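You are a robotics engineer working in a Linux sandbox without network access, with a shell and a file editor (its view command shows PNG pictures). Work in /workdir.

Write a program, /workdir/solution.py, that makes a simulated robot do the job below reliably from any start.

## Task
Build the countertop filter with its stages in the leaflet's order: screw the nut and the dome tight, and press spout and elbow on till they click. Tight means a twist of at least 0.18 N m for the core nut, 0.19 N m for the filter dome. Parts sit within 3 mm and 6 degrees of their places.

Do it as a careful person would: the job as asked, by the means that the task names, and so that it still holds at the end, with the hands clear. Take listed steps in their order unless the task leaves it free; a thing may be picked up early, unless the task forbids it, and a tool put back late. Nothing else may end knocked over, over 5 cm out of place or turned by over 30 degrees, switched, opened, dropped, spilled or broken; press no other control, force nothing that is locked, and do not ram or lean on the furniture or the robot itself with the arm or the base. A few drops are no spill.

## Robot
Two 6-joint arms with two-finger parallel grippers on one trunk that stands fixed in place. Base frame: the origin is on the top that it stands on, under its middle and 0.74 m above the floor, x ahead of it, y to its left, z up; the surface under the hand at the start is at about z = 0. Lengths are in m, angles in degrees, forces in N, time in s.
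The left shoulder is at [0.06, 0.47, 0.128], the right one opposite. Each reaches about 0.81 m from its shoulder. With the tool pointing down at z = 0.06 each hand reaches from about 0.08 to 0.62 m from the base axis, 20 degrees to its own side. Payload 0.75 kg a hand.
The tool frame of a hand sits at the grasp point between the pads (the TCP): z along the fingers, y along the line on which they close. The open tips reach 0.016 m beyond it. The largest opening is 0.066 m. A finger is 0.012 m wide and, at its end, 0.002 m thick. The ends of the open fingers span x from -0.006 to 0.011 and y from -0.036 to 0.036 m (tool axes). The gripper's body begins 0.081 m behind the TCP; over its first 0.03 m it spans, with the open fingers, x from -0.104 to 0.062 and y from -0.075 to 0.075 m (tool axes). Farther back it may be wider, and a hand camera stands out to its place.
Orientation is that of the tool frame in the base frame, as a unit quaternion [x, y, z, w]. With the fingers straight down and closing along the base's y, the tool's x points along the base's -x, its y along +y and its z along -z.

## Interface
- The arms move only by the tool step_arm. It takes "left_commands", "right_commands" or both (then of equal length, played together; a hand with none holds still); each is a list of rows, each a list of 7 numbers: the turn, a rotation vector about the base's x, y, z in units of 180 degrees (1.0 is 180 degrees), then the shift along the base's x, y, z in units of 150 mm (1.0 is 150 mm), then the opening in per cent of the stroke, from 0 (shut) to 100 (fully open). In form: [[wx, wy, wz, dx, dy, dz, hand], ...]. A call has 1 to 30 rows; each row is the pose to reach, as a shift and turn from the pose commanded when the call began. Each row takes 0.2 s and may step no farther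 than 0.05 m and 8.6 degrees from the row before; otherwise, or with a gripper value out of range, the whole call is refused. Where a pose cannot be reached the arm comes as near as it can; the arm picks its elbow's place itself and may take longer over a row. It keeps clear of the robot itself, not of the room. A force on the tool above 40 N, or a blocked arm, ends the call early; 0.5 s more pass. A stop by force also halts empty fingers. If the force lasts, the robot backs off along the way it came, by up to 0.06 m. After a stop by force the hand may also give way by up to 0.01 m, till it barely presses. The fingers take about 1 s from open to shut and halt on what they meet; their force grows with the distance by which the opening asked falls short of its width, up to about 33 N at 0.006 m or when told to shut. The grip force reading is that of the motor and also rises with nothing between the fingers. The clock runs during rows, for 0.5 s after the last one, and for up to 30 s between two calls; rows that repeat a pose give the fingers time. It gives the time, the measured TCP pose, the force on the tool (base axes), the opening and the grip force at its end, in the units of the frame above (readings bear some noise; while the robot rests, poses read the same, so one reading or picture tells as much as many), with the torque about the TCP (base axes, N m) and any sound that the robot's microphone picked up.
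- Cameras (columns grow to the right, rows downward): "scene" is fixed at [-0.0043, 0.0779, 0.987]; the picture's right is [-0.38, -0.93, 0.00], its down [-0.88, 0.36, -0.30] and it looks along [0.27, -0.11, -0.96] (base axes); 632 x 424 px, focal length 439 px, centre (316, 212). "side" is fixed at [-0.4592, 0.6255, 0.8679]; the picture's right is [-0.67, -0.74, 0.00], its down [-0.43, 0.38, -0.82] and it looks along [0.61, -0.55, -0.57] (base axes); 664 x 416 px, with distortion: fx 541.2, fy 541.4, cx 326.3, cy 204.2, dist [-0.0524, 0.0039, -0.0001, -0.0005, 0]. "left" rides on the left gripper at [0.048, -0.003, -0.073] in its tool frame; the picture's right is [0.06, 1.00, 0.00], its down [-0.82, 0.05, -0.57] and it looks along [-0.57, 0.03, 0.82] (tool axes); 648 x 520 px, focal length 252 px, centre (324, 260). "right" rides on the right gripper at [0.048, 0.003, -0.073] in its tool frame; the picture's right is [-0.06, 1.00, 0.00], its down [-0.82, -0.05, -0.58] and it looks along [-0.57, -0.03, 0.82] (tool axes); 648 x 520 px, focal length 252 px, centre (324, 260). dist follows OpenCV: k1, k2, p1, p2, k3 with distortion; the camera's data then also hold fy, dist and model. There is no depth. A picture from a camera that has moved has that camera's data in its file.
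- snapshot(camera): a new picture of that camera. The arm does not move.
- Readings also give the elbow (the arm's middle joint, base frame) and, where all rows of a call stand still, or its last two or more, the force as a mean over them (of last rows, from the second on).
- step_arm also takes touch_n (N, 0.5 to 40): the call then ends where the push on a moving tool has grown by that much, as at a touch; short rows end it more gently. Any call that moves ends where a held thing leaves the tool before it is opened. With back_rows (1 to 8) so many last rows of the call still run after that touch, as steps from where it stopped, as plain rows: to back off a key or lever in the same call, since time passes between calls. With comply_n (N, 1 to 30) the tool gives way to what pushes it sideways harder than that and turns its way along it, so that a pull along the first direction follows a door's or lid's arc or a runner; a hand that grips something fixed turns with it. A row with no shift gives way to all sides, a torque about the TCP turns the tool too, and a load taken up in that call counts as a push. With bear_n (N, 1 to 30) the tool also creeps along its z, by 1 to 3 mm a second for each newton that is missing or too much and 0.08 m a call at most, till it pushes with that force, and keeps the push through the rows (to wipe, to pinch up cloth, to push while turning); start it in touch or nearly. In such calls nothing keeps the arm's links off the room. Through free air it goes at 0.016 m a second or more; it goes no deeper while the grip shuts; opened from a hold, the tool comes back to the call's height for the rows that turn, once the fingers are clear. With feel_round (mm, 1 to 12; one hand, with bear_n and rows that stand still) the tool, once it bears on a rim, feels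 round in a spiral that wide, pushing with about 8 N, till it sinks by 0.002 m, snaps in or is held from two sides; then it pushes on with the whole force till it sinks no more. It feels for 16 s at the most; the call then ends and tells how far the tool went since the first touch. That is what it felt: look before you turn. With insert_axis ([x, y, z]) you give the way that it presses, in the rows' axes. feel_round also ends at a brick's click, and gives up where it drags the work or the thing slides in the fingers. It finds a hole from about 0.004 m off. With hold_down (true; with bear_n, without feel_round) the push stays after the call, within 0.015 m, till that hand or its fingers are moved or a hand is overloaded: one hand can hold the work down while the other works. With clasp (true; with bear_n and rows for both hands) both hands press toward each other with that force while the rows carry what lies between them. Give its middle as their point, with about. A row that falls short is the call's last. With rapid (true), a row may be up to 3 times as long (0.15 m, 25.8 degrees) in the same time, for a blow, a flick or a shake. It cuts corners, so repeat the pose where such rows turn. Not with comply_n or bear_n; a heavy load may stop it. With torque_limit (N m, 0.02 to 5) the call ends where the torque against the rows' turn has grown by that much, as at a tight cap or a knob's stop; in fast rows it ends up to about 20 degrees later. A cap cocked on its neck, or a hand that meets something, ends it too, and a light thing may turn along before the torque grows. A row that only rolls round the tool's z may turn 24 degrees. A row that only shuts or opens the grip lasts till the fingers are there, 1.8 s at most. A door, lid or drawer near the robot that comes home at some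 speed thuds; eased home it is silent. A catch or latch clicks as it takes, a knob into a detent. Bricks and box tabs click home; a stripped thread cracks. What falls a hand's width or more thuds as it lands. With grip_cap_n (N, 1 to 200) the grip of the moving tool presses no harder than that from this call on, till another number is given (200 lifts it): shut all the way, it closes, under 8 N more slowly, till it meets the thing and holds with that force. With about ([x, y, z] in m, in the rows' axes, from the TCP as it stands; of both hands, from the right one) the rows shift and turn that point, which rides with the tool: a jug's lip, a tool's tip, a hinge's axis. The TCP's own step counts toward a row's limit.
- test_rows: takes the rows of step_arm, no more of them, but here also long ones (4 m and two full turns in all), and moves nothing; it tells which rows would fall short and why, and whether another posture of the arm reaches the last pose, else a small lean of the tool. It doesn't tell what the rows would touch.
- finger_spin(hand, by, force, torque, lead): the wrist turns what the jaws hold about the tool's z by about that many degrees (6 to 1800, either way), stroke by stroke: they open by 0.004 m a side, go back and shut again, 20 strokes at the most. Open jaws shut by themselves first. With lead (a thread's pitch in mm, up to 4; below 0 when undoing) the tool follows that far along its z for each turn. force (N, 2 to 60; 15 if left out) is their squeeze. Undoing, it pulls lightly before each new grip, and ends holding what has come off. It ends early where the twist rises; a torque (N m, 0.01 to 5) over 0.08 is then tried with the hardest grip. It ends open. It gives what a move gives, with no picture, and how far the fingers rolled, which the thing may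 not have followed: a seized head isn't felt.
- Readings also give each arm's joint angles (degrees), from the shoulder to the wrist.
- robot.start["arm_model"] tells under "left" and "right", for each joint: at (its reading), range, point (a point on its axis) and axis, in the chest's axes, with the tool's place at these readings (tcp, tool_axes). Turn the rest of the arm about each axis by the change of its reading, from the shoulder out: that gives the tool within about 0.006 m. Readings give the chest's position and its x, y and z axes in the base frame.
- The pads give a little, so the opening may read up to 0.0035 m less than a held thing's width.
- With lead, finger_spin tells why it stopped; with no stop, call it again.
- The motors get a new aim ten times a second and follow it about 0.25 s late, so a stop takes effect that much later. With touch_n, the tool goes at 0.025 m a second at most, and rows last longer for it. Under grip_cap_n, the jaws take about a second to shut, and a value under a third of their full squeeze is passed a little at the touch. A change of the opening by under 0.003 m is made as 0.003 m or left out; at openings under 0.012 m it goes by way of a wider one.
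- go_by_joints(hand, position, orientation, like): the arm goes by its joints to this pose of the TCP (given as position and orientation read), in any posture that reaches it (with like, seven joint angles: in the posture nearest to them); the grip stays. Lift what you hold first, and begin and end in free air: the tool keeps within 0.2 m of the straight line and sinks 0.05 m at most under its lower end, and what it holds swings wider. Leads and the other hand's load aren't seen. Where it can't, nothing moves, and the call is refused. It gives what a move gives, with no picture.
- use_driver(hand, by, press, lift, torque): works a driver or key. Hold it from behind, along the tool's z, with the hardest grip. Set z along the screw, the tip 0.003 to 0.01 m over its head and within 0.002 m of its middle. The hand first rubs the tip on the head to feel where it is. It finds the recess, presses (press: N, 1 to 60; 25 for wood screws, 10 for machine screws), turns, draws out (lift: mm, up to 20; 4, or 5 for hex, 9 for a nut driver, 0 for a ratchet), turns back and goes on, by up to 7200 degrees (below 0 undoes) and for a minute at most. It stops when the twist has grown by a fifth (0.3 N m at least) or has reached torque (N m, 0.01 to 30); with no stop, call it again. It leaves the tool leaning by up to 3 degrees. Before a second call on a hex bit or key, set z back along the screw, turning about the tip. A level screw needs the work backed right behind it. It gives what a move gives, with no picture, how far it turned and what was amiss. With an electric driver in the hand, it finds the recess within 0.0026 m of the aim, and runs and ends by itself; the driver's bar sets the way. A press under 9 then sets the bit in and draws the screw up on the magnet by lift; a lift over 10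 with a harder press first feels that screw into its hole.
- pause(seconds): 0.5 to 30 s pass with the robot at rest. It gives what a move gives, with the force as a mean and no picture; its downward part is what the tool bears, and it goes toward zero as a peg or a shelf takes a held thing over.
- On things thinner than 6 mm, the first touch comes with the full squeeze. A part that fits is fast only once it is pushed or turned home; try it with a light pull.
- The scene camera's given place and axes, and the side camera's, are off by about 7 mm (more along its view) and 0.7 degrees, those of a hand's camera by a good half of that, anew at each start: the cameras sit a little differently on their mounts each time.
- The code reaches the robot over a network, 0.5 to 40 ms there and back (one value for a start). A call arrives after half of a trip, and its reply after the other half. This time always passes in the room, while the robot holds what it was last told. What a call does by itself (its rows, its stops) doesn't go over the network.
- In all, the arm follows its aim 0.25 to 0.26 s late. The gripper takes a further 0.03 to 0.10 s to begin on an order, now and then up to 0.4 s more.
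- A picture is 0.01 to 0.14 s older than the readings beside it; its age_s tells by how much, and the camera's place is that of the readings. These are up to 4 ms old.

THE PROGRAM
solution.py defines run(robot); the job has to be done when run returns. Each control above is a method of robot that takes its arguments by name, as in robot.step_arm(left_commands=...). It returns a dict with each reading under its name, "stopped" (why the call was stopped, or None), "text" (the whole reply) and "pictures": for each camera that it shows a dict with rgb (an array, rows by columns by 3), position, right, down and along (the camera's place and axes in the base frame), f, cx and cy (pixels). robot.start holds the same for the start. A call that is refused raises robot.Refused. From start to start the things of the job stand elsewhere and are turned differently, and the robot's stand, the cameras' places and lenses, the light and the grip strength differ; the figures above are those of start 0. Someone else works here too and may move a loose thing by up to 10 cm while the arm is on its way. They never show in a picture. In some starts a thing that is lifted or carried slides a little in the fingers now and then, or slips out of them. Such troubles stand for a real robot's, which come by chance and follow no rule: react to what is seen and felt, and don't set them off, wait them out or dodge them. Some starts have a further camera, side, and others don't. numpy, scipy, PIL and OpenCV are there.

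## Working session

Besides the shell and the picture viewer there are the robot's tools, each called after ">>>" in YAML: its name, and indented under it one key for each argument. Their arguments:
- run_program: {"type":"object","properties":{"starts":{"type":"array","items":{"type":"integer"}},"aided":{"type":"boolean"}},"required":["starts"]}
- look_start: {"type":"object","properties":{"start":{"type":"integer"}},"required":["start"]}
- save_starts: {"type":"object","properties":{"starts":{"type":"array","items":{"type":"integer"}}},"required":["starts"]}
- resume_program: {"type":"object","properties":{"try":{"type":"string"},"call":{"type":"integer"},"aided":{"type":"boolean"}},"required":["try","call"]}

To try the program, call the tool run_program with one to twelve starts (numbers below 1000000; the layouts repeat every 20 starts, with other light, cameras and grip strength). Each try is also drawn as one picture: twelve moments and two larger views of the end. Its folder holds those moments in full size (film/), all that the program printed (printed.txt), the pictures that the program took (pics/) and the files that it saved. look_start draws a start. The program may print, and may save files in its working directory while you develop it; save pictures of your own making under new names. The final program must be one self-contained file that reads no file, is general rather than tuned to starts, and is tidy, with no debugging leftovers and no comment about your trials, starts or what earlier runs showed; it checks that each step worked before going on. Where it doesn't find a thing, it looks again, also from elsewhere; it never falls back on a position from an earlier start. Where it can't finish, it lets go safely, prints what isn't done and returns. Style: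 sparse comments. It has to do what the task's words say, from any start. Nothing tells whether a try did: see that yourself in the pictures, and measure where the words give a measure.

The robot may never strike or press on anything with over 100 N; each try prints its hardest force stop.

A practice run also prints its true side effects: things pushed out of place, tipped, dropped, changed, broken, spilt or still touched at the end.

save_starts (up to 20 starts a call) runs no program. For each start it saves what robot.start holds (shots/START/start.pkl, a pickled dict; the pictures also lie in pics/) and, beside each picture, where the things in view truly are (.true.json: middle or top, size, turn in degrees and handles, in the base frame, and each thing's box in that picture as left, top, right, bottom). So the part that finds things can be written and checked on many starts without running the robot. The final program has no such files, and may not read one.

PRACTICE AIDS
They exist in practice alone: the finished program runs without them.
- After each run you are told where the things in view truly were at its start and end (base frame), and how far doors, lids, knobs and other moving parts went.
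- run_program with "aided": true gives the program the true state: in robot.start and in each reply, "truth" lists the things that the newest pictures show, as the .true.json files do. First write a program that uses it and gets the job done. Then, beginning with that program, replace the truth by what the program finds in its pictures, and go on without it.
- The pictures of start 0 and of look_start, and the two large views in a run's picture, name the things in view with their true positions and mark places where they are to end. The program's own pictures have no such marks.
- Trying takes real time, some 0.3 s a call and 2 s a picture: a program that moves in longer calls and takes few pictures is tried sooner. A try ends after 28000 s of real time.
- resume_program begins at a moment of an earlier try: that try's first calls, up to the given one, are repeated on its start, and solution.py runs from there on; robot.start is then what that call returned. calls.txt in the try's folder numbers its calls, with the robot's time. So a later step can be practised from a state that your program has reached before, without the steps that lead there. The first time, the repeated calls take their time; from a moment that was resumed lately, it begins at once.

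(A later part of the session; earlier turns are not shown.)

```bash
cd /workdir; ls; wc -l src/*; cat src/1_geometry* src/2_shapes*
```

```text
exp
pics
runs
shots
solution.py
src
start0
tools
v
   68 src/0_dev.txt
  115 src/1_geometry.py
  178 src/2_shapes.py
  207 src/3_vision.py
  286 src/4_arm.py
   76 src/5_parts.py
  148 src/6_job.py
  142 src/7_sight.py
  153 src/8_work.py
  200 src/9_job.py
 1573 total
"""Builds the countertop filter: seal, five stages, plate, nut, dome, spout and inlet elbow.

Poses are 4 x 4 matrices in the base frame. Lengths are in m, angles in degrees.
"""
import itertools

import cv2
import numpy as np
from scipy.optimize import least_squares
from scipy.spatial.transform import Rotation

X, Y, Z = np.eye(3)
ORIGIN, FLAT = np.zeros(3), X + Y


class Trouble(Exception):
    """A step did not work out."""


def unit(v):
    return v / (np.linalg.norm(v, axis=-1, keepdims=True) + 1e-12)


def frame(position=ORIGIN, axes=np.eye(3)):
    position, axes = np.asarray(position, float), np.asarray(axes, float)
    pose = np.zeros(np.broadcast_shapes(position.shape[:-1], axes.shape[:-2]) + (4, 4))
    pose[..., :3, :3], pose[..., :3, 3], pose[..., 3, 3] = axes, position, 1
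    return pose


def rotation(vector):
    vector = np.asarray(vector, float)
    matrices = Rotation.from_rotvec(vector.reshape(-1, 3)).as_matrix()
    return matrices.reshape(vector.shape[:-1] + (3, 3))


def turned(axis, degrees):
    return frame(ORIGIN, rotation(np.radians(degrees)[..., None] * axis))


def inverse(pose):
    return np.linalg.inv(pose)


def rotate(pose, vectors):
    return vectors @ np.swapaxes(pose[..., :3, :3], -1, -2)


def transform(pose, points):
    return rotate(pose, points) + (pose[..., None, :3, 3] if np.ndim(points) > 1 else pose[..., :3, 3])


def nudge(pose, change):
    """Turns a pose about its own origin by change[:3] (radians) and shifts it by change[3:]."""
    change = np.asarray(change, float)
    return frame(pose[..., :3, 3] + change[..., 3:], rotation(change[..., :3]) @ pose[..., :3, :3])


def gap(a, b):
    """The change that nudges pose a onto pose b."""
    turn = b[..., :3, :3] @ np.swapaxes(a[..., :3, :3], -1, -2)
    vector = Rotation.from_matrix(turn.reshape(-1, 3, 3)).as_rotvec().reshape(turn.shape[:-1])
    return np.concatenate([vector, b[..., :3, 3] - a[..., :3, 3]], -1)


def raised(pose, height):
    return frame(height * Z) @ pose


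def heading(vector):
    return np.degrees(np.arctan2(vector[..., 1], vector[..., 0]))


def facing(tool):
    """The yaw of a hand whose fingers close on a level line."""
    return heading(tool[..., :, 1]) - 90


def angle(a, b):
    return np.degrees(np.arccos(np.clip((unit(a) * unit(b)).sum(-1), -1, 1)))


def wrap(degrees):
    return (degrees + 180) % 360 - 180


def upright(position, yaw=0.0):
    return frame(position) @ turned(Z, yaw)


def pointing(position, yaw, lean):
    """A tool pose with the fingers down, leant so that they point along yaw with the camera low."""
    return upright(position, yaw) @ turned(Y, 180.0 - np.asarray(lean))


def placed(solids, pose):
    return [(*transform(pose, np.array([a, b])), radius) for a, b, radius in solids]


def distance(points, solids):
    """The least distance of each set of points from these cylinders."""
    least = np.full(points.shape[:-2], np.inf)
    for a, b, radius in solids:
        axis, length = unit(b - a), np.linalg.norm(b - a)
        along = (points - a) @ axis
        aside = np.sqrt(np.maximum(((points - a) ** 2).sum(-1) - along ** 2, 0)) - radius
        beyond = np.abs(along - length / 2) - length / 2
        apart = np.hypot(np.maximum(aside, 0), np.maximum(beyond, 0)) + np.minimum(np.maximum(aside, beyond), 0)
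        least = np.minimum(least, apart.min(-1))
    return least


def spread(turn, shift):
    """Standard deviations of a pose, from degrees and millimetres (one number or three)."""
    return np.r_[np.radians(turn) * np.ones(3), np.asarray(shift) / 1000 * np.ones(3)]


# Colours as log(R/G), log(B/G), log(G), each with its tolerance.
COLOURS = {
    'red': ((0.87, -0.03, 4.5), (0.22, 0.1, 0.6)),
    'white': ((-0.02, -0.01, 5.5), (0.07, 0.08, 0.35)),
    'gold': ((0.15, -0.56, 5.2), (0.09, 0.16, 0.5)),
    'black': ((-0.06, 0.04, 4.25), (0.08, 0.09, 0.4)),
    'pink': ((0.33, -0.03, 4.95), (0.1, 0.08, 0.5)),
    'green': ((-0.35, -0.24, 5.2), (0.11, 0.1, 0.45)),
    'grey': ((-0.08, 0.05, 4.9), (0.07, 0.08, 0.4)),
    'slate': ((-0.17, 0.05, 4.25), (0.1, 0.08, 0.45)),
    'yellow': ((0.14, -1.1, 5.1), (0.12, 0.3, 0.6)),
    'blue': ((-0.55, 0.6, 4.4), (0.28, 0.25, 0.8)),
    'orange': ((0.7, -0.75, 4.6), (0.22, 0.25, 0.6)),
}


def spokes(axis, count):
    first = unit(np.cross(axis, Y if abs(axis[1]) < 0.9 else X))
    a = np.linspace(0, 2 * np.pi, count, endpoint=False)[:, None]
    return np.cos(a) * first + np.sin(a) * np.cross(axis, first)


class Shape:
    """What a thing looks like: edges, coloured spots, and cylinders that hide what is behind.

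    An edge sample shows while both of its normals face the camera. With a radius, it stands for
    the outline of a round bar along its tangent. The true edges may be off by the roughness.
    """

    def __init__(self, roughness=0.0):
        self.roughness = roughness
        self.edges = np.zeros((0, 13))
        self.spots = {}
        self.solids = []

    def edge(self, points, tangents, radius=0.0, normal=ORIGIN, other=ORIGIN):
        columns = np.broadcast_arrays(points, tangents, normal, other)
        self.edges = np.r_[self.edges, np.c_[np.hstack(columns), np.full(len(points), radius)]]

    def rim(self, centre, radius, count, face=1, wall=0):
        """A level circle, seen from above (or below) and, with wall, only its near or far half."""
        out = spokes(Z, count)
        self.edge(centre + radius * out, np.cross(Z, out), 0.0, face * Z, wall * out)
        return self

    def bar(self, points, radius):
        tangents = unit(np.gradient(points, axis=0))
        self.edge(points, tangents, radius)
        self.edge(points, -tangents, radius)
        return self

    def paint(self, colour, points, normals):
        spots = np.hstack(np.broadcast_arrays(points, normals))
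        self.spots[colour] = np.r_[self.spots.get(colour, np.zeros((0, 6))), spots]

    def lathe(self, profile, count):
        """The outline of a body that is round about z, from its profile: (radius, height) going up."""
        profile = np.array([(0, profile[0][1]), *profile, (0, profile[-1][1])])
        normals, out = unit(np.diff(profile, axis=0))[:, ::-1] * [1, -1], spokes(Z, count)
        faces = [radial * out + axial * Z for radial, axial in normals]
        for (radius, height), below, above in zip(profile[1:], faces, faces[1:]):
            for sign in (1, -1):
                self.edge(radius * out + height * Z, np.cross(Z, out), 0.0, sign * below, -sign * above)
        radius, widest = profile[:, 0].max(), profile[profile[:, 0] == profile[:, 0].max(), 1]
        a, b = widest.min() * Z, widest.max() * Z
        if (along := round(count * (b - a)[2] / radius / 6)) > 1:
            self.bar(np.linspace(a, b, along + 2)[1:-1], radius)
        return self

    def fill(self, colour, low, high, radius):
        """Makes a cylinder about z solid and paints it."""
        self.paint(colour, high * Z + 0.65 * radius * spokes(Z, 10), Z)
        self.paint(colour, low * Z + 0.65 * radius * spokes(Z, 10), -Z)
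        if high - low > 0.4 * radius:
            self.paint(colour, (low + high) / 2 * Z + radius * spokes(Z, 8), spokes(Z, 8))
        self.solids.append((low * Z, high * Z, radius))
        return self

    def add(self, other, pose):
        e = other.edges
        turned_columns = [rotate(pose, e[:, k:k + 3]) for k in (3, 6, 9)]
        self.edges = np.r_[self.edges, np.hstack([transform(pose, e[:, :3]), *turned_columns, e[:, 12:]])]
        for colour, spots in other.spots.items():
            self.paint(colour, transform(pose, spots[:, :3]), rotate(pose, spots[:, 3:]))
        self.solids += [(*transform(pose, np.array([a, b])), r) for a, b, r in other.solids]
        return self


def washer_shape(colour, radius, height):
    chamfer, hole = 0.0005, 0.0064
    inner = radius - chamfer
    shape = Shape().lathe([(inner, 0), (radius, chamfer), (radius, height - chamfer), (inner, height)], 48)
    shape.rim(height * Z, inner, 24, wall=1).rim(height * Z, hole, 24).rim(ORIGIN, hole, 12, -1)
    return shape.fill(colour, 0, height, inner)


def stage_shape(colour):
    shape = Shape().rim(0.0199 * Z, 0.0216, 48).rim(0.0199 * Z, 0.00635, 24).rim(ORIGIN, 0.0216, 42, -1)
    for height in (0, 0.0025, 0.0175):
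        shape.rim(height * Z, 0.02195, 36, wall=1)
    return shape.bar(np.linspace(0.005 * Z, 0.015 * Z, 4), 0.0216).fill(colour, 0, 0.0199, 0.0216)


def nut_shape():
    shape = Shape().rim(0.014 * Z, 0.01385, 48).rim(0.014 * Z, 0.0041, 24).rim(0.0042 * Z, 0.01385, 36, wall=1)
    return shape.fill('yellow', 0, 0.014, 0.0135)


SLAB_TOP, BOSS_TOP, STUD_TOP, COLLAR_TOP, NIPPLE_TOP = 0.024, 0.038, 0.164, 0.0294, 0.0433
OUTLET, INLET = np.array([0.062, -0.02, 0]), np.array([-0.062, 0.02, 0])


def base_shape():
    shape, fillet, corner = Shape(), 0.0026, 0.0257
    centres = np.array([[1, 1, 0], [-1, 1, 0], [-1, -1, 0], [1, -1, 0]]) * [0.085 - corner, 0.06 - corner, 0]
    for k, centre in enumerate(centres):
        side = np.linspace(centre, centres[(k + 1) % 4], 14 if k % 2 else 24)
        a = np.radians(90 * k + np.r_[np.linspace(10, 80, 6), np.full(len(side), 90)])
        out = np.c_[np.cos(a), np.sin(a), 0 * a]
        points = np.r_[np.tile(centre, (6, 1)), side] + (corner - fillet) * out
        shape.edge(points + (SLAB_TOP - fillet) * Z, np.cross(Z, out), fillet, Z, -out)
        shape.edge(points + (0.0022 + fillet) * Z, np.cross(Z, out), fillet, Z, out)
        shape.paint('white', np.array([centre, centre * [0.4, 1.3, 1]]) + SLAB_TOP * Z, Z)
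    shape.rim(0.0366 * Z, 0.025, 30)
    shape.rim(SLAB_TOP * Z, 0.025, 30, wall=1)
    shape.bar(np.linspace(0.06 * Z, 0.144 * Z, 16), 0.0058)
    shape.bar(np.linspace(0.151 * Z, 0.161 * Z, 6), 0.0037)
    shape.rim(STUD_TOP * Z, 0.0032, 14, wall=-1)
    shape.solids += [(SLAB_TOP * Z, 0.0366 * Z, 0.025), (BOSS_TOP * Z, 0.147 * Z, 0.0058)]
    for port, colour in ((OUTLET, 'blue'), (INLET, 'orange')):
        shape.rim(port + COLLAR_TOP * Z, 0.0104, 20, wall=-1)
        shape.rim(port + SLAB_TOP * Z, 0.0104, 20, wall=1)
        shape.rim(port + NIPPLE_TOP * Z, 0.0026, 10)
        shape.paint(colour, port + COLLAR_TOP * Z + 0.0075 * spokes(Z, 6), Z)
    return shape


def dome_shape():
    shape = Shape(0.0004).lathe([(0.029, 0), (0.029, 0.0175)], 42).rim(0.0175 * Z, 0.0253, 36)
    shape.paint('blue', 0.009 * Z + 0.029 * spokes(Z, 16), spokes(Z, 16))
    shape.lathe([(0.0289, 0.1448), (0.0289, 0.1592), (0.0254, 0.163)], 42).fill('blue', 0.1448, 0.163, 0.0254)
    return shape.bar(np.linspace(0.03 * Z, 0.135 * Z, 12), 0.0289)


def tube_shape():
    """The spout above its sleeve. The hook reaches along -y."""
    a = np.radians(np.linspace(0, 180, 24))[:, None]
    hook = 0.1106 * Z + 0.0282 * (np.sin(a) * Z + (np.cos(a) - 1) * Y)
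    tail = np.linspace(hook[-1], hook[-1] * Y + 0.097 * Z, 4)[1:]
    line = np.r_[np.linspace(0.038 * Z, 0.1106 * Z, 18, endpoint=False), hook, tail]
    shape, joints = Shape().bar(line, 0.0047), line[[0, 19, 23, 27, 31, 35, 39, -1]]
    shape.solids = [(a, b, 0.0047) for a, b in zip(joints, joints[1:])]
    return shape


def sleeve_shape():
    shape = Shape().lathe([(0.0077, 0), (0.01, 0.0023), (0.01, 0.032), (0.008, 0.034)], 30)
    return shape.rim(0.034 * Z, 0.008, 16, wall=1)


def socket_shape():
    """The tray's socket with the foot of the spout in it."""
    shape = Shape().lathe([(0.014, 0), (0.014, 0.0275)], 36).bar(np.linspace(0.038 * Z, 0.06 * Z, 6), 0.0047)
    shape.solids = [(ORIGIN, 0.0275 * Z, 0.014)]
    shape.paint('slate', 0.013 * Z + 0.014 * spokes(Z, 12), spokes(Z, 12))
    return shape.rim(0.034 * Z, 0.008, 16, wall=1).rim(0.032 * Z, 0.01, 16, wall=1)


def elbow_shape():
    """The branch points along -x."""
    shape = sleeve_shape().fill('orange', 0, 0.034, 0.009)
    branch = Shape().rim(0.0255 * Z, 0.0096, 24).rim(0.0255 * Z, 0.0096, 24, -1, 1)
    branch.rim(0.0282 * Z, 0.0077, 24).rim(0.0282 * Z, 0.005, 14).bar(np.linspace(0.011 * Z, 0.023 * Z, 7), 0.0096)
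    branch.paint('orange', 0.017 * Z + 0.0096 * spokes(Z, 12), spokes(Z, 12))
    branch.solids += [(ORIGIN, 0.0255 * Z, 0.0096), (ORIGIN, 0.0282 * Z, 0.0077)]
    return shape.add(branch, frame(0.0232 * Z) @ turned(Y, -90))
```

```bash
cd /workdir; cat src/3_vision* src/4_arm*
```

```text
class View:
    """One picture, with the pose of its camera (x right, y down, z along)."""

    def __init__(self, picture):
        axes = np.c_[picture['right'], picture['down'], picture['along']]
        self.place = frame(picture['position'], Rotation.from_matrix(axes).as_matrix())
        self.focal, self.centre = picture['f'], np.array([picture['cx'], picture['cy']]) - 0.5
        self.image = cv2.GaussianBlur(picture['rgb'].astype(np.float32), (0, 0), 0.7)
        self.free = np.zeros(self.image.shape[:2], bool)
        self.free[4:-4, 4:-4] = True
        self.cache = {}

    def pixels(self, points):
        """Projects points that are given in the camera's own frame."""
        return points[..., :2] / np.maximum(points[..., 2:], 1e-3) * self.focal + self.centre

    def project(self, points):
        return self.pixels(transform(inverse(self.place), points))

    def index(self, pixels):
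        rows, columns = self.free.shape
        return (np.clip(pixels[..., 1] + 0.5, 0, rows - 1).astype(int),
                np.clip(pixels[..., 0] + 0.5, 0, columns - 1).astype(int))

    def cover(self, points, margin=3):
        """Leaves out the part of the picture that lies behind the hull of these points."""
        mask = np.zeros(self.free.shape, np.uint8)
        hull = cv2.convexHull(np.clip(self.project(points), -5000, 5000).astype(np.int32))
        cv2.fillConvexPoly(mask, hull, 1)
        self.free &= cv2.dilate(mask, np.ones((2 * margin + 1,) * 2, np.uint8)) == 0

    def edge_field(self, blur):
        """Edge strength (0 to 1) times the unit number at twice the angle of the edge's normal."""
        if blur not in self.cache:
            smooth = cv2.GaussianBlur(self.image, (0, 0), blur)
            slope = cv2.Sobel(smooth, cv2.CV_32F, 1, 0) + 1j * cv2.Sobel(smooth, cv2.CV_32F, 0, 1)
            field = (slope ** 2).sum(2) * (blur * 0.31 / (smooth.mean(2) + 25)) ** 2
            self.cache[blur] = (field / (np.abs(field) + 0.02)).astype(np.complex64)
        return self.cache[blur]

    def likeness(self, colour):
        if colour not in self.cache:
            red, green, blue = np.moveaxis(np.log(cv2.GaussianBlur(self.image, (0, 0), 1.0) + 10), 2, 0)
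            mean, tolerance = np.float32(COLOURS[colour])
            off = (np.dstack([red - green, blue - green, green]) - mean) / tolerance
            self.cache[colour] = 1 / (1 + (off ** 2).sum(2) / 6) ** 3
        return self.cache[colour]


def outline(edges, local):
    """Edge points, normals of their planes of sight and visibility, in the camera's frame."""
    points = transform(local, edges[:, :3])
    across = unit(np.cross(points, rotate(local, edges[:, 3:6])))
    sight = unit(points)
    shows = points[..., 2] > 0.015
    for normal in (edges[:, 6:9], edges[:, 9:12]):
        shows &= (rotate(local, normal) * sight).sum(-1) < 0.96 - np.linalg.norm(normal, axis=1)
    sine = np.minimum(edges[:, 12:] / np.linalg.norm(points, axis=-1, keepdims=True), 0.9)
    return points + edges[:, 12:] * (across * np.sqrt(1 - sine ** 2) - sight * sine), across, shows


def hidden(points, eye, solids):
    steps = np.r_[0.002:0.02:0.002, 0.02:0.16:0.004][:, None, None]
    samples = points + steps * unit(eye - points)
    behind = np.zeros(len(points), bool)
    for a, b, radius in solids:
        axis = unit(b - a)
        along = (samples - a) @ axis
        aside = np.linalg.norm(samples - a - along[..., None] * axis, axis=-1)
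        behind |= ((along > 3e-4) & (along < np.linalg.norm(b - a) - 3e-4) & (aside < radius - 6e-4)).any(0)
    return behind


def colour_match(view, shape, poses):
    local = (inverse(view.place) @ poses).astype(np.float32)
    total = np.ones(len(poses))
    for colour, spots in shape.spots.items():
        points = transform(local, spots[:, :3])
        at = view.index(view.pixels(points))
        seen = ((rotate(local, spots[:, 3:]) * unit(points)).sum(-1) < -0.15) & view.free[at]
        total *= ((view.likeness(colour)[at] * seen).sum(1) + 0.25) / (seen.sum(1) + 1)
    return total ** (1 / max(len(shape.spots), 1))


def edge_match(view, edges, poses, blur):
    scores = []
    for chunk in np.array_split(poses, 1 + len(poses) * len(edges) // 200000):
        points, across, shows = outline(edges.astype(np.float32), (inverse(view.place) @ chunk).astype(np.float32))
        at = view.index(view.pixels(points))
        normal = unit(across[..., :2])
        agree = (view.edge_field(blur)[at] * (normal[..., 0] - 1j * normal[..., 1]) ** 2).real
        seen = shows & view.free[at]
        scores.append((agree * seen).sum(1) / np.maximum(seen.sum(1), 0.5 * shows.sum(1) + 1))
    return np.maximum(np.concatenate(scores), 0)


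def match(views, shape, poses, size, samples=100):
    """How well each of the poses fits the pictures, overlooking errors of about this size."""
    total = np.zeros(len(poses))
    for view in views:
        shown = outline(shape.edges, inverse(view.place) @ poses[::1 + len(poses) // 12])[2].any(0)
        edges = np.random.default_rng(0).permutation(shape.edges[shown])[:samples]
        distance = np.linalg.norm(poses[:, :3, 3].mean(0) - view.place[:3, 3])
        blur = float(np.clip(np.round(size * view.focal / distance), 1, 5))
        colour = colour_match(view, shape, poses)
        likely = colour > 0.35 * colour.max()
        total[likely] += edge_match(view, edges, poses[likely], blur) * colour[likely]
    return total / len(views)


def search(views, shape, guess, sigma, count=1500):
    """Likely poses about a guess, by random sampling in rounds that narrow down."""
    random = np.random.default_rng(0)
    changes, likely = np.zeros((1, 6)), []
    for scale, size in ((1, 0.002), (0.4, 0.0013), (0.15, 0.0007)):
        trials = changes[random.integers(len(changes), size=count)] + scale * random.normal(size=(count, 6))
        trials = np.r_[changes, trials]
        scores = match(views, shape, nudge(guess, trials * sigma), size) * np.exp(-0.01 * (trials ** 2).sum(1))
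        changes = trials[np.argsort(-scores)[:8]]
        likely = [*changes[:1 if likely else 3], *likely]
    return nudge(guess, np.array(likely) * sigma)


def nearest_edges(view, pixels, normals, width):
    """Offsets along the normals to the most likely edges, and those edges' contrast."""
    steps = np.arange(-width - 1.5, width + 1.6, 0.5)
    profile = 0
    for aside in (-1, 0, 1):
        grid = pixels[:, None] + steps[:, None] * normals[:, None] + aside * normals[:, None, ::-1] * [1, -1]
        profile += cv2.remap(view.image, grid.astype(np.float32), None, cv2.INTER_CUBIC,
                             borderMode=cv2.BORDER_REPLICATE) / 3
    slope = np.linalg.norm(profile[:, 2:] - profile[:, :-2], axis=2) / (profile.mean((1, 2))[:, None] + 25)
    before, here, after, steps = slope[:, :-2], slope[:, 1:-1], slope[:, 2:], steps[2:-2]
    merit = ((here >= before) & (here > after)) * np.sqrt(here) * np.exp(-0.5 * (steps / width) ** 2)
    best = np.arange(len(pixels)), merit.argmax(1)
    bend = np.minimum(before[best] - 2 * here[best] + after[best], -1e-9)
    offsets = steps[best[1]] + np.clip(0.25 * (before[best] - after[best]) / bend, -0.5, 0.5)
    return offsets, here[best] * (merit[best] > 0)


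class Fit:
    """A pose drawn onto the edges in the pictures; quality is the share of edges that were found."""

    def __init__(self, views, shape, start, sigma, prior=None, widths=(5, 3, 2, 2)):
        prior = start if prior is None else prior
        self.pose, self.quality, self.colour, self.count = start, 0.0, 0.0, 0
        for width in widths:
            rows = [row for view in views if (row := self.measure(view, shape, width))]
            if not rows:
                return
            slopes, offsets, weights = map(np.concatenate, zip(*rows))
            slopes, change = slopes * sigma, np.zeros(6)
            for k in range(6):
                scale = max(0.4, 0.5 * width * 0.7 ** k)
                robust = weights / (1 + ((offsets - slopes @ change) / scale) ** 2) ** 2 / 0.36
                normal = slopes.T @ (slopes * robust[:, None]) + np.eye(6)
                change = np.linalg.solve(normal, slopes.T @ (robust * offsets) + gap(self.pose, prior) / sigma)
            self.pose = nudge(self.pose, change * sigma)
        self.count = len(offsets)
        self.quality = np.mean((np.abs(offsets - slopes @ change) < 1.0) & (weights > 0.08))
        self.information = normal / np.outer(sigma, sigma)
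        self.colour = max(colour_match(view, shape, self.pose[None])[0] for view in views)

    def measure(self, view, shape, width):
        local = inverse(view.place) @ self.pose
        points, across, seen = outline(shape.edges, local)
        pixels = view.pixels(points)
        seen &= view.free[view.index(pixels)]
        seen[seen] = ~hidden(transform(inverse(local), points[seen]), inverse(local)[:3, 3], shape.solids)
        if not seen.any():
            return None
        points, across = points[seen], across[seen]
        offsets, contrast = nearest_edges(view, pixels[seen], unit(across[:, :2]), width)
        gain = view.focal / points[:, 2] / np.linalg.norm(across[:, :2], axis=1)
        pull = rotate(view.place, across * gain[:, None])
        arms = transform(view.place, points) - self.pose[:3, 3]
        self.marks = getattr(self, 'marks', {}); self.marks[id(view)] = pixels[seen], offsets, contrast  #D
        fine = 1 / np.hypot(1, 1.5 * shape.roughness * gain)
        return np.c_[np.cross(arms, pull), pull] * fine[:, None], offsets * fine, np.clip(contrast / 0.12, 0, 1) ** 2


def refine(views, shape, guess, sigma, count=1500, slack=1):
    starts = [*search(views, shape, guess, sigma, count), guess]
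    return max((Fit(views, shape, start, slack * sigma, guess) for start in starts), key=lambda fit: fit.quality)


def scan(view, shape, low, high, height, yaws, step, keep=4):
    """The best upright poses, well apart, of a thing that stands in this rectangle."""
    xs, ys = np.meshgrid(np.arange(low[0], high[0], step), np.arange(low[1], high[1], step))
    places = np.c_[xs.ravel(), ys.ravel(), np.full(xs.size, height)]
    middle = shape.edges[:, :3].mean(0)[2] * Z
    places = places[view.free[view.index(view.project(places + middle))]]
    if not len(places):
        return []
    poses = np.concatenate([upright(places, yaw) for yaw in yaws])
    if shape.spots:
        colour = np.concatenate([colour_match(view, shape, c) for c in np.array_split(poses, 1 + len(poses) // 20000)])
        poses = poses[np.argsort(-colour)[:20000]]
    scores = match([view], shape, poses, step / 2, 110)
    found = []
    while len(found) < keep and scores.max() > 0:
        best = poses[scores.argmax()]
        found.append((scores.max(), best))
        scores[np.linalg.norm(poses[:, :3, 3] - best[:3, 3], axis=1) < 0.02] = 0
    return found


FULL_OPENING = 0.066

# A wall may stand this close beside the right arm, whose elbow swings back towards it.
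WALL = -0.585

# Corners of a finger as its camera sees them: both sides of the tip, the inner and the outer root.
FINGER = np.array([[0.0087, 0.0004, 0.017], [-0.0011, 0.0, 0.0157], [-0.0229, 0.006, -0.0438], [0.0162, 0.0186, -0.0219]])


def finger_corners(opening):
    return [(FINGER + opening / 2 * Y) * [1, side, 1] for side in (1, -1)]


def fingers_shape(opening):
    shape = Shape()
    for a, b, c, d in finger_corners(opening):
        for start, end, count, low, high in ((a, b, 6, 0.2, 0.8), (b, c, 20, 0.05, 0.95), (d, a, 16, 0.25, 0.95)):
            shape.edge(start + np.linspace(low, high, count)[:, None] * (end - start), unit(end - start))
    return shape


def block(low, high, step=0.012):
    axes = [np.linspace(a, b, int((b - a) / step) + 2) for a, b in zip(low, high)]
    points = np.stack(np.meshgrid(*axes), -1).reshape(-1, 3)
    return points[((points == low) | (points == high)).any(1)]


HAND_BODY = np.concatenate([
    block((-0.025, -0.075, -0.095), (0.025, 0.075, -0.07)),
    block((-0.035, -0.04, -0.24), (0.035, 0.04, -0.095), 0.02),
    block((-0.11, -0.027, -0.145), (-0.035, 0.027, -0.096)),
    block((0.04, -0.02, -0.105), (0.068, 0.02, -0.066))])


def hand_points(opening):
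    """Points on the hand's surface in the tool frame, for keeping clear of things."""
    tip = np.array([[-0.003, 0, 0.016], [0.008, 0, 0.016], [-0.003, 0.002, 0.016], [0.008, 0.002, 0.016]])
    root = np.array([[-0.025, 0.004, -0.045], [0.025, 0.004, -0.045], [-0.022, 0.022, -0.045], [0.022, 0.022, -0.045]])
    finger = np.concatenate([*np.linspace(tip, root, 7), root - 0.015 * Z]) + opening / 2 * Y
    finger = np.r_[finger, (finger[::2] + finger[1::2])[6:] / 2]
    return np.r_[HAND_BODY, finger, finger * [1, -1, 1]]


class Arm:
    """One arm. Its poses are true ones: the readings, corrected by what its camera has shown."""

    JOINTS = [0, 1, 3, 4, 5, 6]
    SLACK = np.array([0.3, 0.65, 0.3, 0.1, 0.05, 0.15])
    STIFFNESS = np.array([4, 4, 4.5, 1.7, 1.7, 1.0])
    SAG = np.array([0, 7.5, 5, 0, 0, 0])

    def __init__(self, robot, side):
        self.robot, self.side = robot, side
        start = robot.start
        model, chest = start['arm_model'][side], np.array(start['chest position'])
        self.at, self.limits, self.points, axes = (
            np.array(model[key])[self.JOINTS] for key in ('at', 'range', 'point', 'axis'))
        self.points, self.axes = self.points + chest, unit(axes)
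        self.shoulder = self.points[1]
        self.home = frame(model['tcp'] + chest, Rotation.from_matrix(np.transpose(model['tool_axes'])).as_matrix())
        self.zero, self.offset, self.origin = np.zeros(6), np.zeros(3), np.zeros(3)
        self.calibrated = False
        self.lead, self.strain, self.push, self.clicked = np.zeros(6), np.zeros(6), 0.0, False
        self.opening, self.axis = FULL_OPENING, -Z
        self.read(start)
        hand = np.sign(self.shoulder[1])
        self.given_mount = self.mount = (upright([0.0478, -0.0029 * hand, -0.0727], 176.6 * hand)
                                         @ turned(Y, 35.1) @ turned(Z, -90))

    def chain(self, joints):
        """The tool's pose as it would be read, and a point and the direction of each joint's axis."""
        turns = rotation(self.axes * np.radians(joints - self.at)[..., None])
        links = frame(self.points - (turns @ self.points[..., None])[..., 0], turns)
        frames = np.stack(list(itertools.accumulate(np.moveaxis(links, -3, 0), np.matmul)), -3)
        points = transform(frames, self.points[:, None])[..., 0, :]
        return frames[..., -1, :, :] @ self.home, points, rotate(frames, self.axes[:, None])[..., 0, :]

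    def unchain(self, pose, joints):
        joints = joints + np.zeros(pose.shape[:-2] + (6,))
        for _ in range(20):
            reached, points, axes = self.chain(joints)
            error = gap(reached, pose)
            if np.abs(error).max() < 1e-5:
                break
            slopes = np.concatenate([axes, np.cross(axes, reached[..., None, :3, 3] - points)], -1)
            step = np.linalg.solve(slopes @ np.swapaxes(slopes, -1, -2) + 1e-6 * np.eye(6), slopes @ error[..., None])
            step = np.degrees(step[..., 0])
            joints = joints + step / np.maximum(1, np.abs(step).max(-1, keepdims=True) / 25)
        return joints, np.abs(error).max(-1) < 1e-4

    def tool_at(self, joints):
        return frame(self.origin) @ self.chain(joints + self.zero)[0] @ frame(self.offset)

    @property
    def tool(self):
        return self.tool_at(self.joints)

    def solve(self, tool, seed=None):
        """Joint angles for tool poses, and the degrees left to the nearest limit (below 0: out of reach)."""
        if seed is None:
            swing = heading(tool[..., :3, 3] - 0.2 * tool[..., :3, 2] - self.shoulder)
            swing = swing - heading(self.points[4] - self.shoulder)
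            roll = heading(tool[..., :3, 1]) - heading(self.home[:3, 1]) - swing
            seed = np.zeros(swing.shape + (6,)) + [0, 10, 80, 0, 70, 0]
            for joint, turn in ((0, swing), (5, roll)):
                seed[..., joint] = wrap(self.at[joint] + turn * np.sign(self.axes[joint, 2]))
        joints, found = self.unchain(frame(-self.origin) @ tool @ frame(-self.offset), seed + self.zero)
        joints = wrap(joints - self.zero)
        room = np.minimum(joints - self.limits[:, 0], self.limits[:, 1] - joints).min(-1)
        wall = 400 * (self.chain(joints)[1][..., 2, 1] - WALL - 0.055)
        return joints, np.where(found, np.min([room, wall, joints[..., 4] - 8], axis=0), -90)

    def read(self, reply):
        side = self.side
        self.reply = reply
        self.reading = frame(reply[side + '_position'], Rotation.from_quat(reply[side + '_orientation']).as_matrix())
        self.joints = self.unchain(self.reading, np.array(reply[side + '_joint angles'])[self.JOINTS])[0]
        self.force, self.width = np.array(reply[side + '_force']), reply[side + '_opening']
        return self.listen(reply)

    def listen(self, reply):
        heard = [line for line in reply['text'].splitlines() if line.startswith('heard')]
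        self.clicked |= any('snap' in line or 'click' in line for line in heard)
        return reply

    def ask(self, control, **arguments):
        try:
            return self.read(control(**arguments))
        except self.robot.Refused as refusal:
            raise Trouble(f'a move was refused: {refusal}')

    def call(self, rows, **options):
        commands = np.c_[rows[:, :3] / np.pi, rows[:, 3:] / 0.15, np.full(len(rows), 100 * self.opening / FULL_OPENING)]
        reply = self.ask(self.robot.step_arm, **{self.side + '_commands': commands.tolist()}, **options)
        self.axis = rotation(rows[-1, :3]) @ self.axis
        if 'now the measured one' in reply['text']:
            self.axis, self.lead, self.strain, self.push = self.reading[:3, 2], self.SAG * self.give(self.joints), np.zeros(6), 0.0
        return reply

    def give(self, joints):
        """Degrees that the joints give for each newton with which the tool pushes down."""
        pose, points, axes = self.chain(joints)
        return -np.cross(axes, pose[..., None, :3, 3] - points)[..., 2] / self.STIFFNESS

    def aim(self, joints):
        """The pose that has to be commanded for these joint angles, as the arm sags under its weight."""
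        return self.chain(joints - self.SAG * self.give(joints))[0]

    def follow(self, path, push=None, rest=1, **options):
        """Moves through these joint angles, leading each joint by its friction. Returns why it stopped, if so.

        With push, the joints are also led by what they give under that force, and how far they
        are held back tells the force with which the tool then pushes down.
        """
        for part in np.array_split(path, 1 + (len(path) - 1) // 29):
            before, held, lead, commands = self.joints, self.joints, self.lead, []
            for joints, share in zip(part, np.linspace(0, 1, len(part) + 1)[1:]):
                way = np.sign(joints - held) * (np.abs(joints - held) > np.where((joints - held) * lead > 0, 0.02, 0.1))
                lead = np.where(way != 0, way * np.maximum(way * lead, self.SLACK), lead)
                held = np.where(way != 0, joints, held)
                commands.append(held + lead + (1 - share) * self.strain + share * (push or 0) * self.give(held))
            origin = self.aim(before + self.lead + self.strain)
            reply = self.call(gap(origin, self.aim(np.array(commands + commands[-1:] * rest))), **options)
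            if stopped := reply['stopped'] or next((key for key in reply if 'out of reach' in key), None):
                self.strain, self.push = np.zeros(6), 0.0
                return stopped
            self.lead, give = np.clip(lead, -self.SLACK, self.SLACK), self.give(self.joints)
            self.strain = commands[-1] - self.lead - self.joints
            self.push = (self.strain * self.STIFFNESS) @ give / ((give * self.STIFFNESS) @ give)
            self.felt = self.push  #D
            if push is None or self.push < 2.5:
                stuck = np.abs(self.joints - before) < 0.08
                self.lead = self.lead + stuck * np.clip(self.strain, -self.SLACK, self.SLACK)
                self.strain, self.push = np.zeros(6), 0.0
        return None

    def straight(self, tool, step=0.02, **options):
        change = gap(self.tool, tool)
        count = 2 + int(max(np.linalg.norm(change[3:]) / step, np.linalg.norm(change[:3]) / 0.08,
                            abs(self.push - (options.get('push') or 0)) / 4))
        path, room = self.solve(nudge(self.tool, np.linspace(0, change, count + 1)[1:]), self.joints)
        if room.min() < -3:
            raise Trouble(f'the {self.side} arm cannot reach that far')
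        return self.follow(path, **options)

    def swing_path(self, start, goal):
        probes = self.tool_at(np.linspace(start, goal, 9))
        change = np.linalg.norm(gap(probes[:-1], probes[1:]).reshape(-1, 2, 3), axis=2).max(0) * 8
        return np.linspace(start, goal, 2 + int(max(change[0] / 0.115, change[1] / 0.032)))[1:]

    def settle(self, tool, aside=0.0008, height=0.003, turn=0.6):
        """Corrects what is out of tolerance and leaves the rest, as each reversal of a joint stirs up new errors."""
        for tries in range(6):
            error = gap(self.tool, tool)
            wrong = [np.degrees(np.linalg.norm(error[:3])) > turn, np.linalg.norm(error[3:5]) > aside, abs(error[5]) > height]
            if not any(wrong):
                break
            self.move(nudge(self.tool, error * np.repeat(wrong, (3, 2, 1))), 0.012, rest=0)
        log('   settle', tries, 1000 * gap(self.tool, tool)[3:], np.degrees(gap(self.tool, tool)[:3]))  #D

    def move(self, tool, step=0.02, **options):
        if stopped := self.straight(tool, step, **options):
            raise Trouble(f'the {self.side} arm was stopped: {stopped}')

    def lower(self, tool, most, step=0.008, near=0.003):
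        """Lowers the tool straight down to a pose, or till it is held up near it, and returns the height left.

        Where it is held up sooner, it pushes harder step by step, with up to so many newtons.
        """
        before, stride, stalls, clicked = np.inf, 0, 0, self.clicked
        for _ in range(60):
            left = self.tool[2, 3] - tool[2, 3]
            stalls = stalls + 1 if before - left < 0.4 * stride else 0
            log('   lower', 1000 * left, 'push %.1f' % getattr(self, 'felt', 0), 1000 * gap(self.tool, tool)[3:5], np.degrees(gap(self.tool, tool)[:3]), self.force, 1000 * self.width)  #D
            if left < 0.0008 or self.clicked > clicked or stalls and (left < near or self.push > most - 1.5):
                break
            give = self.give(self.joints)
            stride, push = min(step, left, max(34 - self.push, 2) * np.radians((give * self.STIFFNESS) @ give) / 2), self.push
            if stalls > (push == 0):
                stride, push = min(left, 0.0015), push + 4
            before = left
            if self.straight(raised(tool, left - stride), max(stride / 2.5, 0.002), push=min(push, most), rest=0):
                return self.tool[2, 3] - tool[2, 3]
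        return left

    def ease(self):
        """Takes the push off what the tool bears on."""
        self.move(self.tool, push=0, rest=0)

    def relax(self):
        """Takes the lead off the joints, so that they don't creep on while the hand rolls."""
        change = gap(self.aim(self.joints + self.lead + self.strain), self.aim(self.joints))
        self.lead, self.strain, self.push = np.zeros(6), np.zeros(6), 0.0
        self.call(np.outer([0.5, 1], change))

    def grip(self, opening, force=200):
        self.opening = opening
        self.call(np.zeros((1, 6)), grip_cap_n=force)

    def roll(self, to, step=23, **options):
        """Turns the last joint alone to this angle. Returns why it stopped, if so."""
        by = to - self.joints[5]
        turns = np.radians(np.linspace(0, by, 2 + int(abs(by) / step))[1:])
        return self.call(np.outer(turns, np.r_[self.axis, ORIGIN]), **options)['stopped']

    def look(self):
        view = View(self.listen(self.robot.snapshot(camera=self.side))['pictures'][self.side])
        self.joints = self.unchain(view.place @ inverse(self.given_mount), self.joints)[0]
        view.joints, view.place = self.joints, self.mount
        view.bare = view.free.copy()
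        for corners in finger_corners(self.width):
            side = np.sign(corners[3, 1]) * Y
            view.cover(np.r_[corners, corners[2:] + 0.03 * side - 0.02 * Z, corners[2:] - 0.03 * Z])
        view.place = self.tool @ self.mount
        return view

    def find_mount(self):
        """Measures where the camera sits on the hand, from the open fingers."""
        view = self.look()
        view.place, view.free = np.eye(4), view.bare
        guess, shape = inverse(self.given_mount), fingers_shape(self.width)
        fit = refine([view], shape, guess, spread(0.3, (3, 4, 7)), 6000)
        note('mount', view, fit, 1000 * gap(self.given_mount, inverse(fit.pose))[3:])  #D
        if fit.quality > 0.8:
            self.mount = inverse(fit.pose)
        return fit.quality > 0.8

    def calibrate(self, sightings, place):
        """Finds the joints' zero errors from sightings of the filter base at this place; returns the base's pose."""
        joints = np.array([view.joints for view, _ in sightings])
        seen = np.array([inverse(view.place) @ fit.pose for view, fit in sightings])
        weights = np.array([np.linalg.inv(np.linalg.cholesky(
            4 * np.linalg.inv(fit.information) + np.diag(spread(0.12, 0.4) ** 2))) for _, fit in sightings])
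        prior = np.array([0.5, 0.8, 0.8, 2, 2, 2.5, 0.0015, 0.0015, 0.0015, 0.02, 0.02])

        def misfit(x):
            self.zero, self.offset, self.origin = np.split(np.r_[x[:-1] * prior, 0], (6, 9))
            errors = gap(self.tool_at(joints) @ self.mount @ seen, upright(place, x[-1]))
            return np.r_[(weights @ errors[..., None]).ravel(), x[:-1]]

        x = least_squares(misfit, np.r_[0 * prior, heading(sightings[0][1].pose[:, 0])], loss='soft_l1').x
        misfits = np.linalg.norm(misfit(x)[:-len(prior)].reshape(-1, 6), axis=1)
        log('calibrated', self.side, self.zero, 1000 * self.offset, 1000 * self.origin, x[-1], 'misfit', misfits)  #D
        return upright(place, x[-1]), misfits
```

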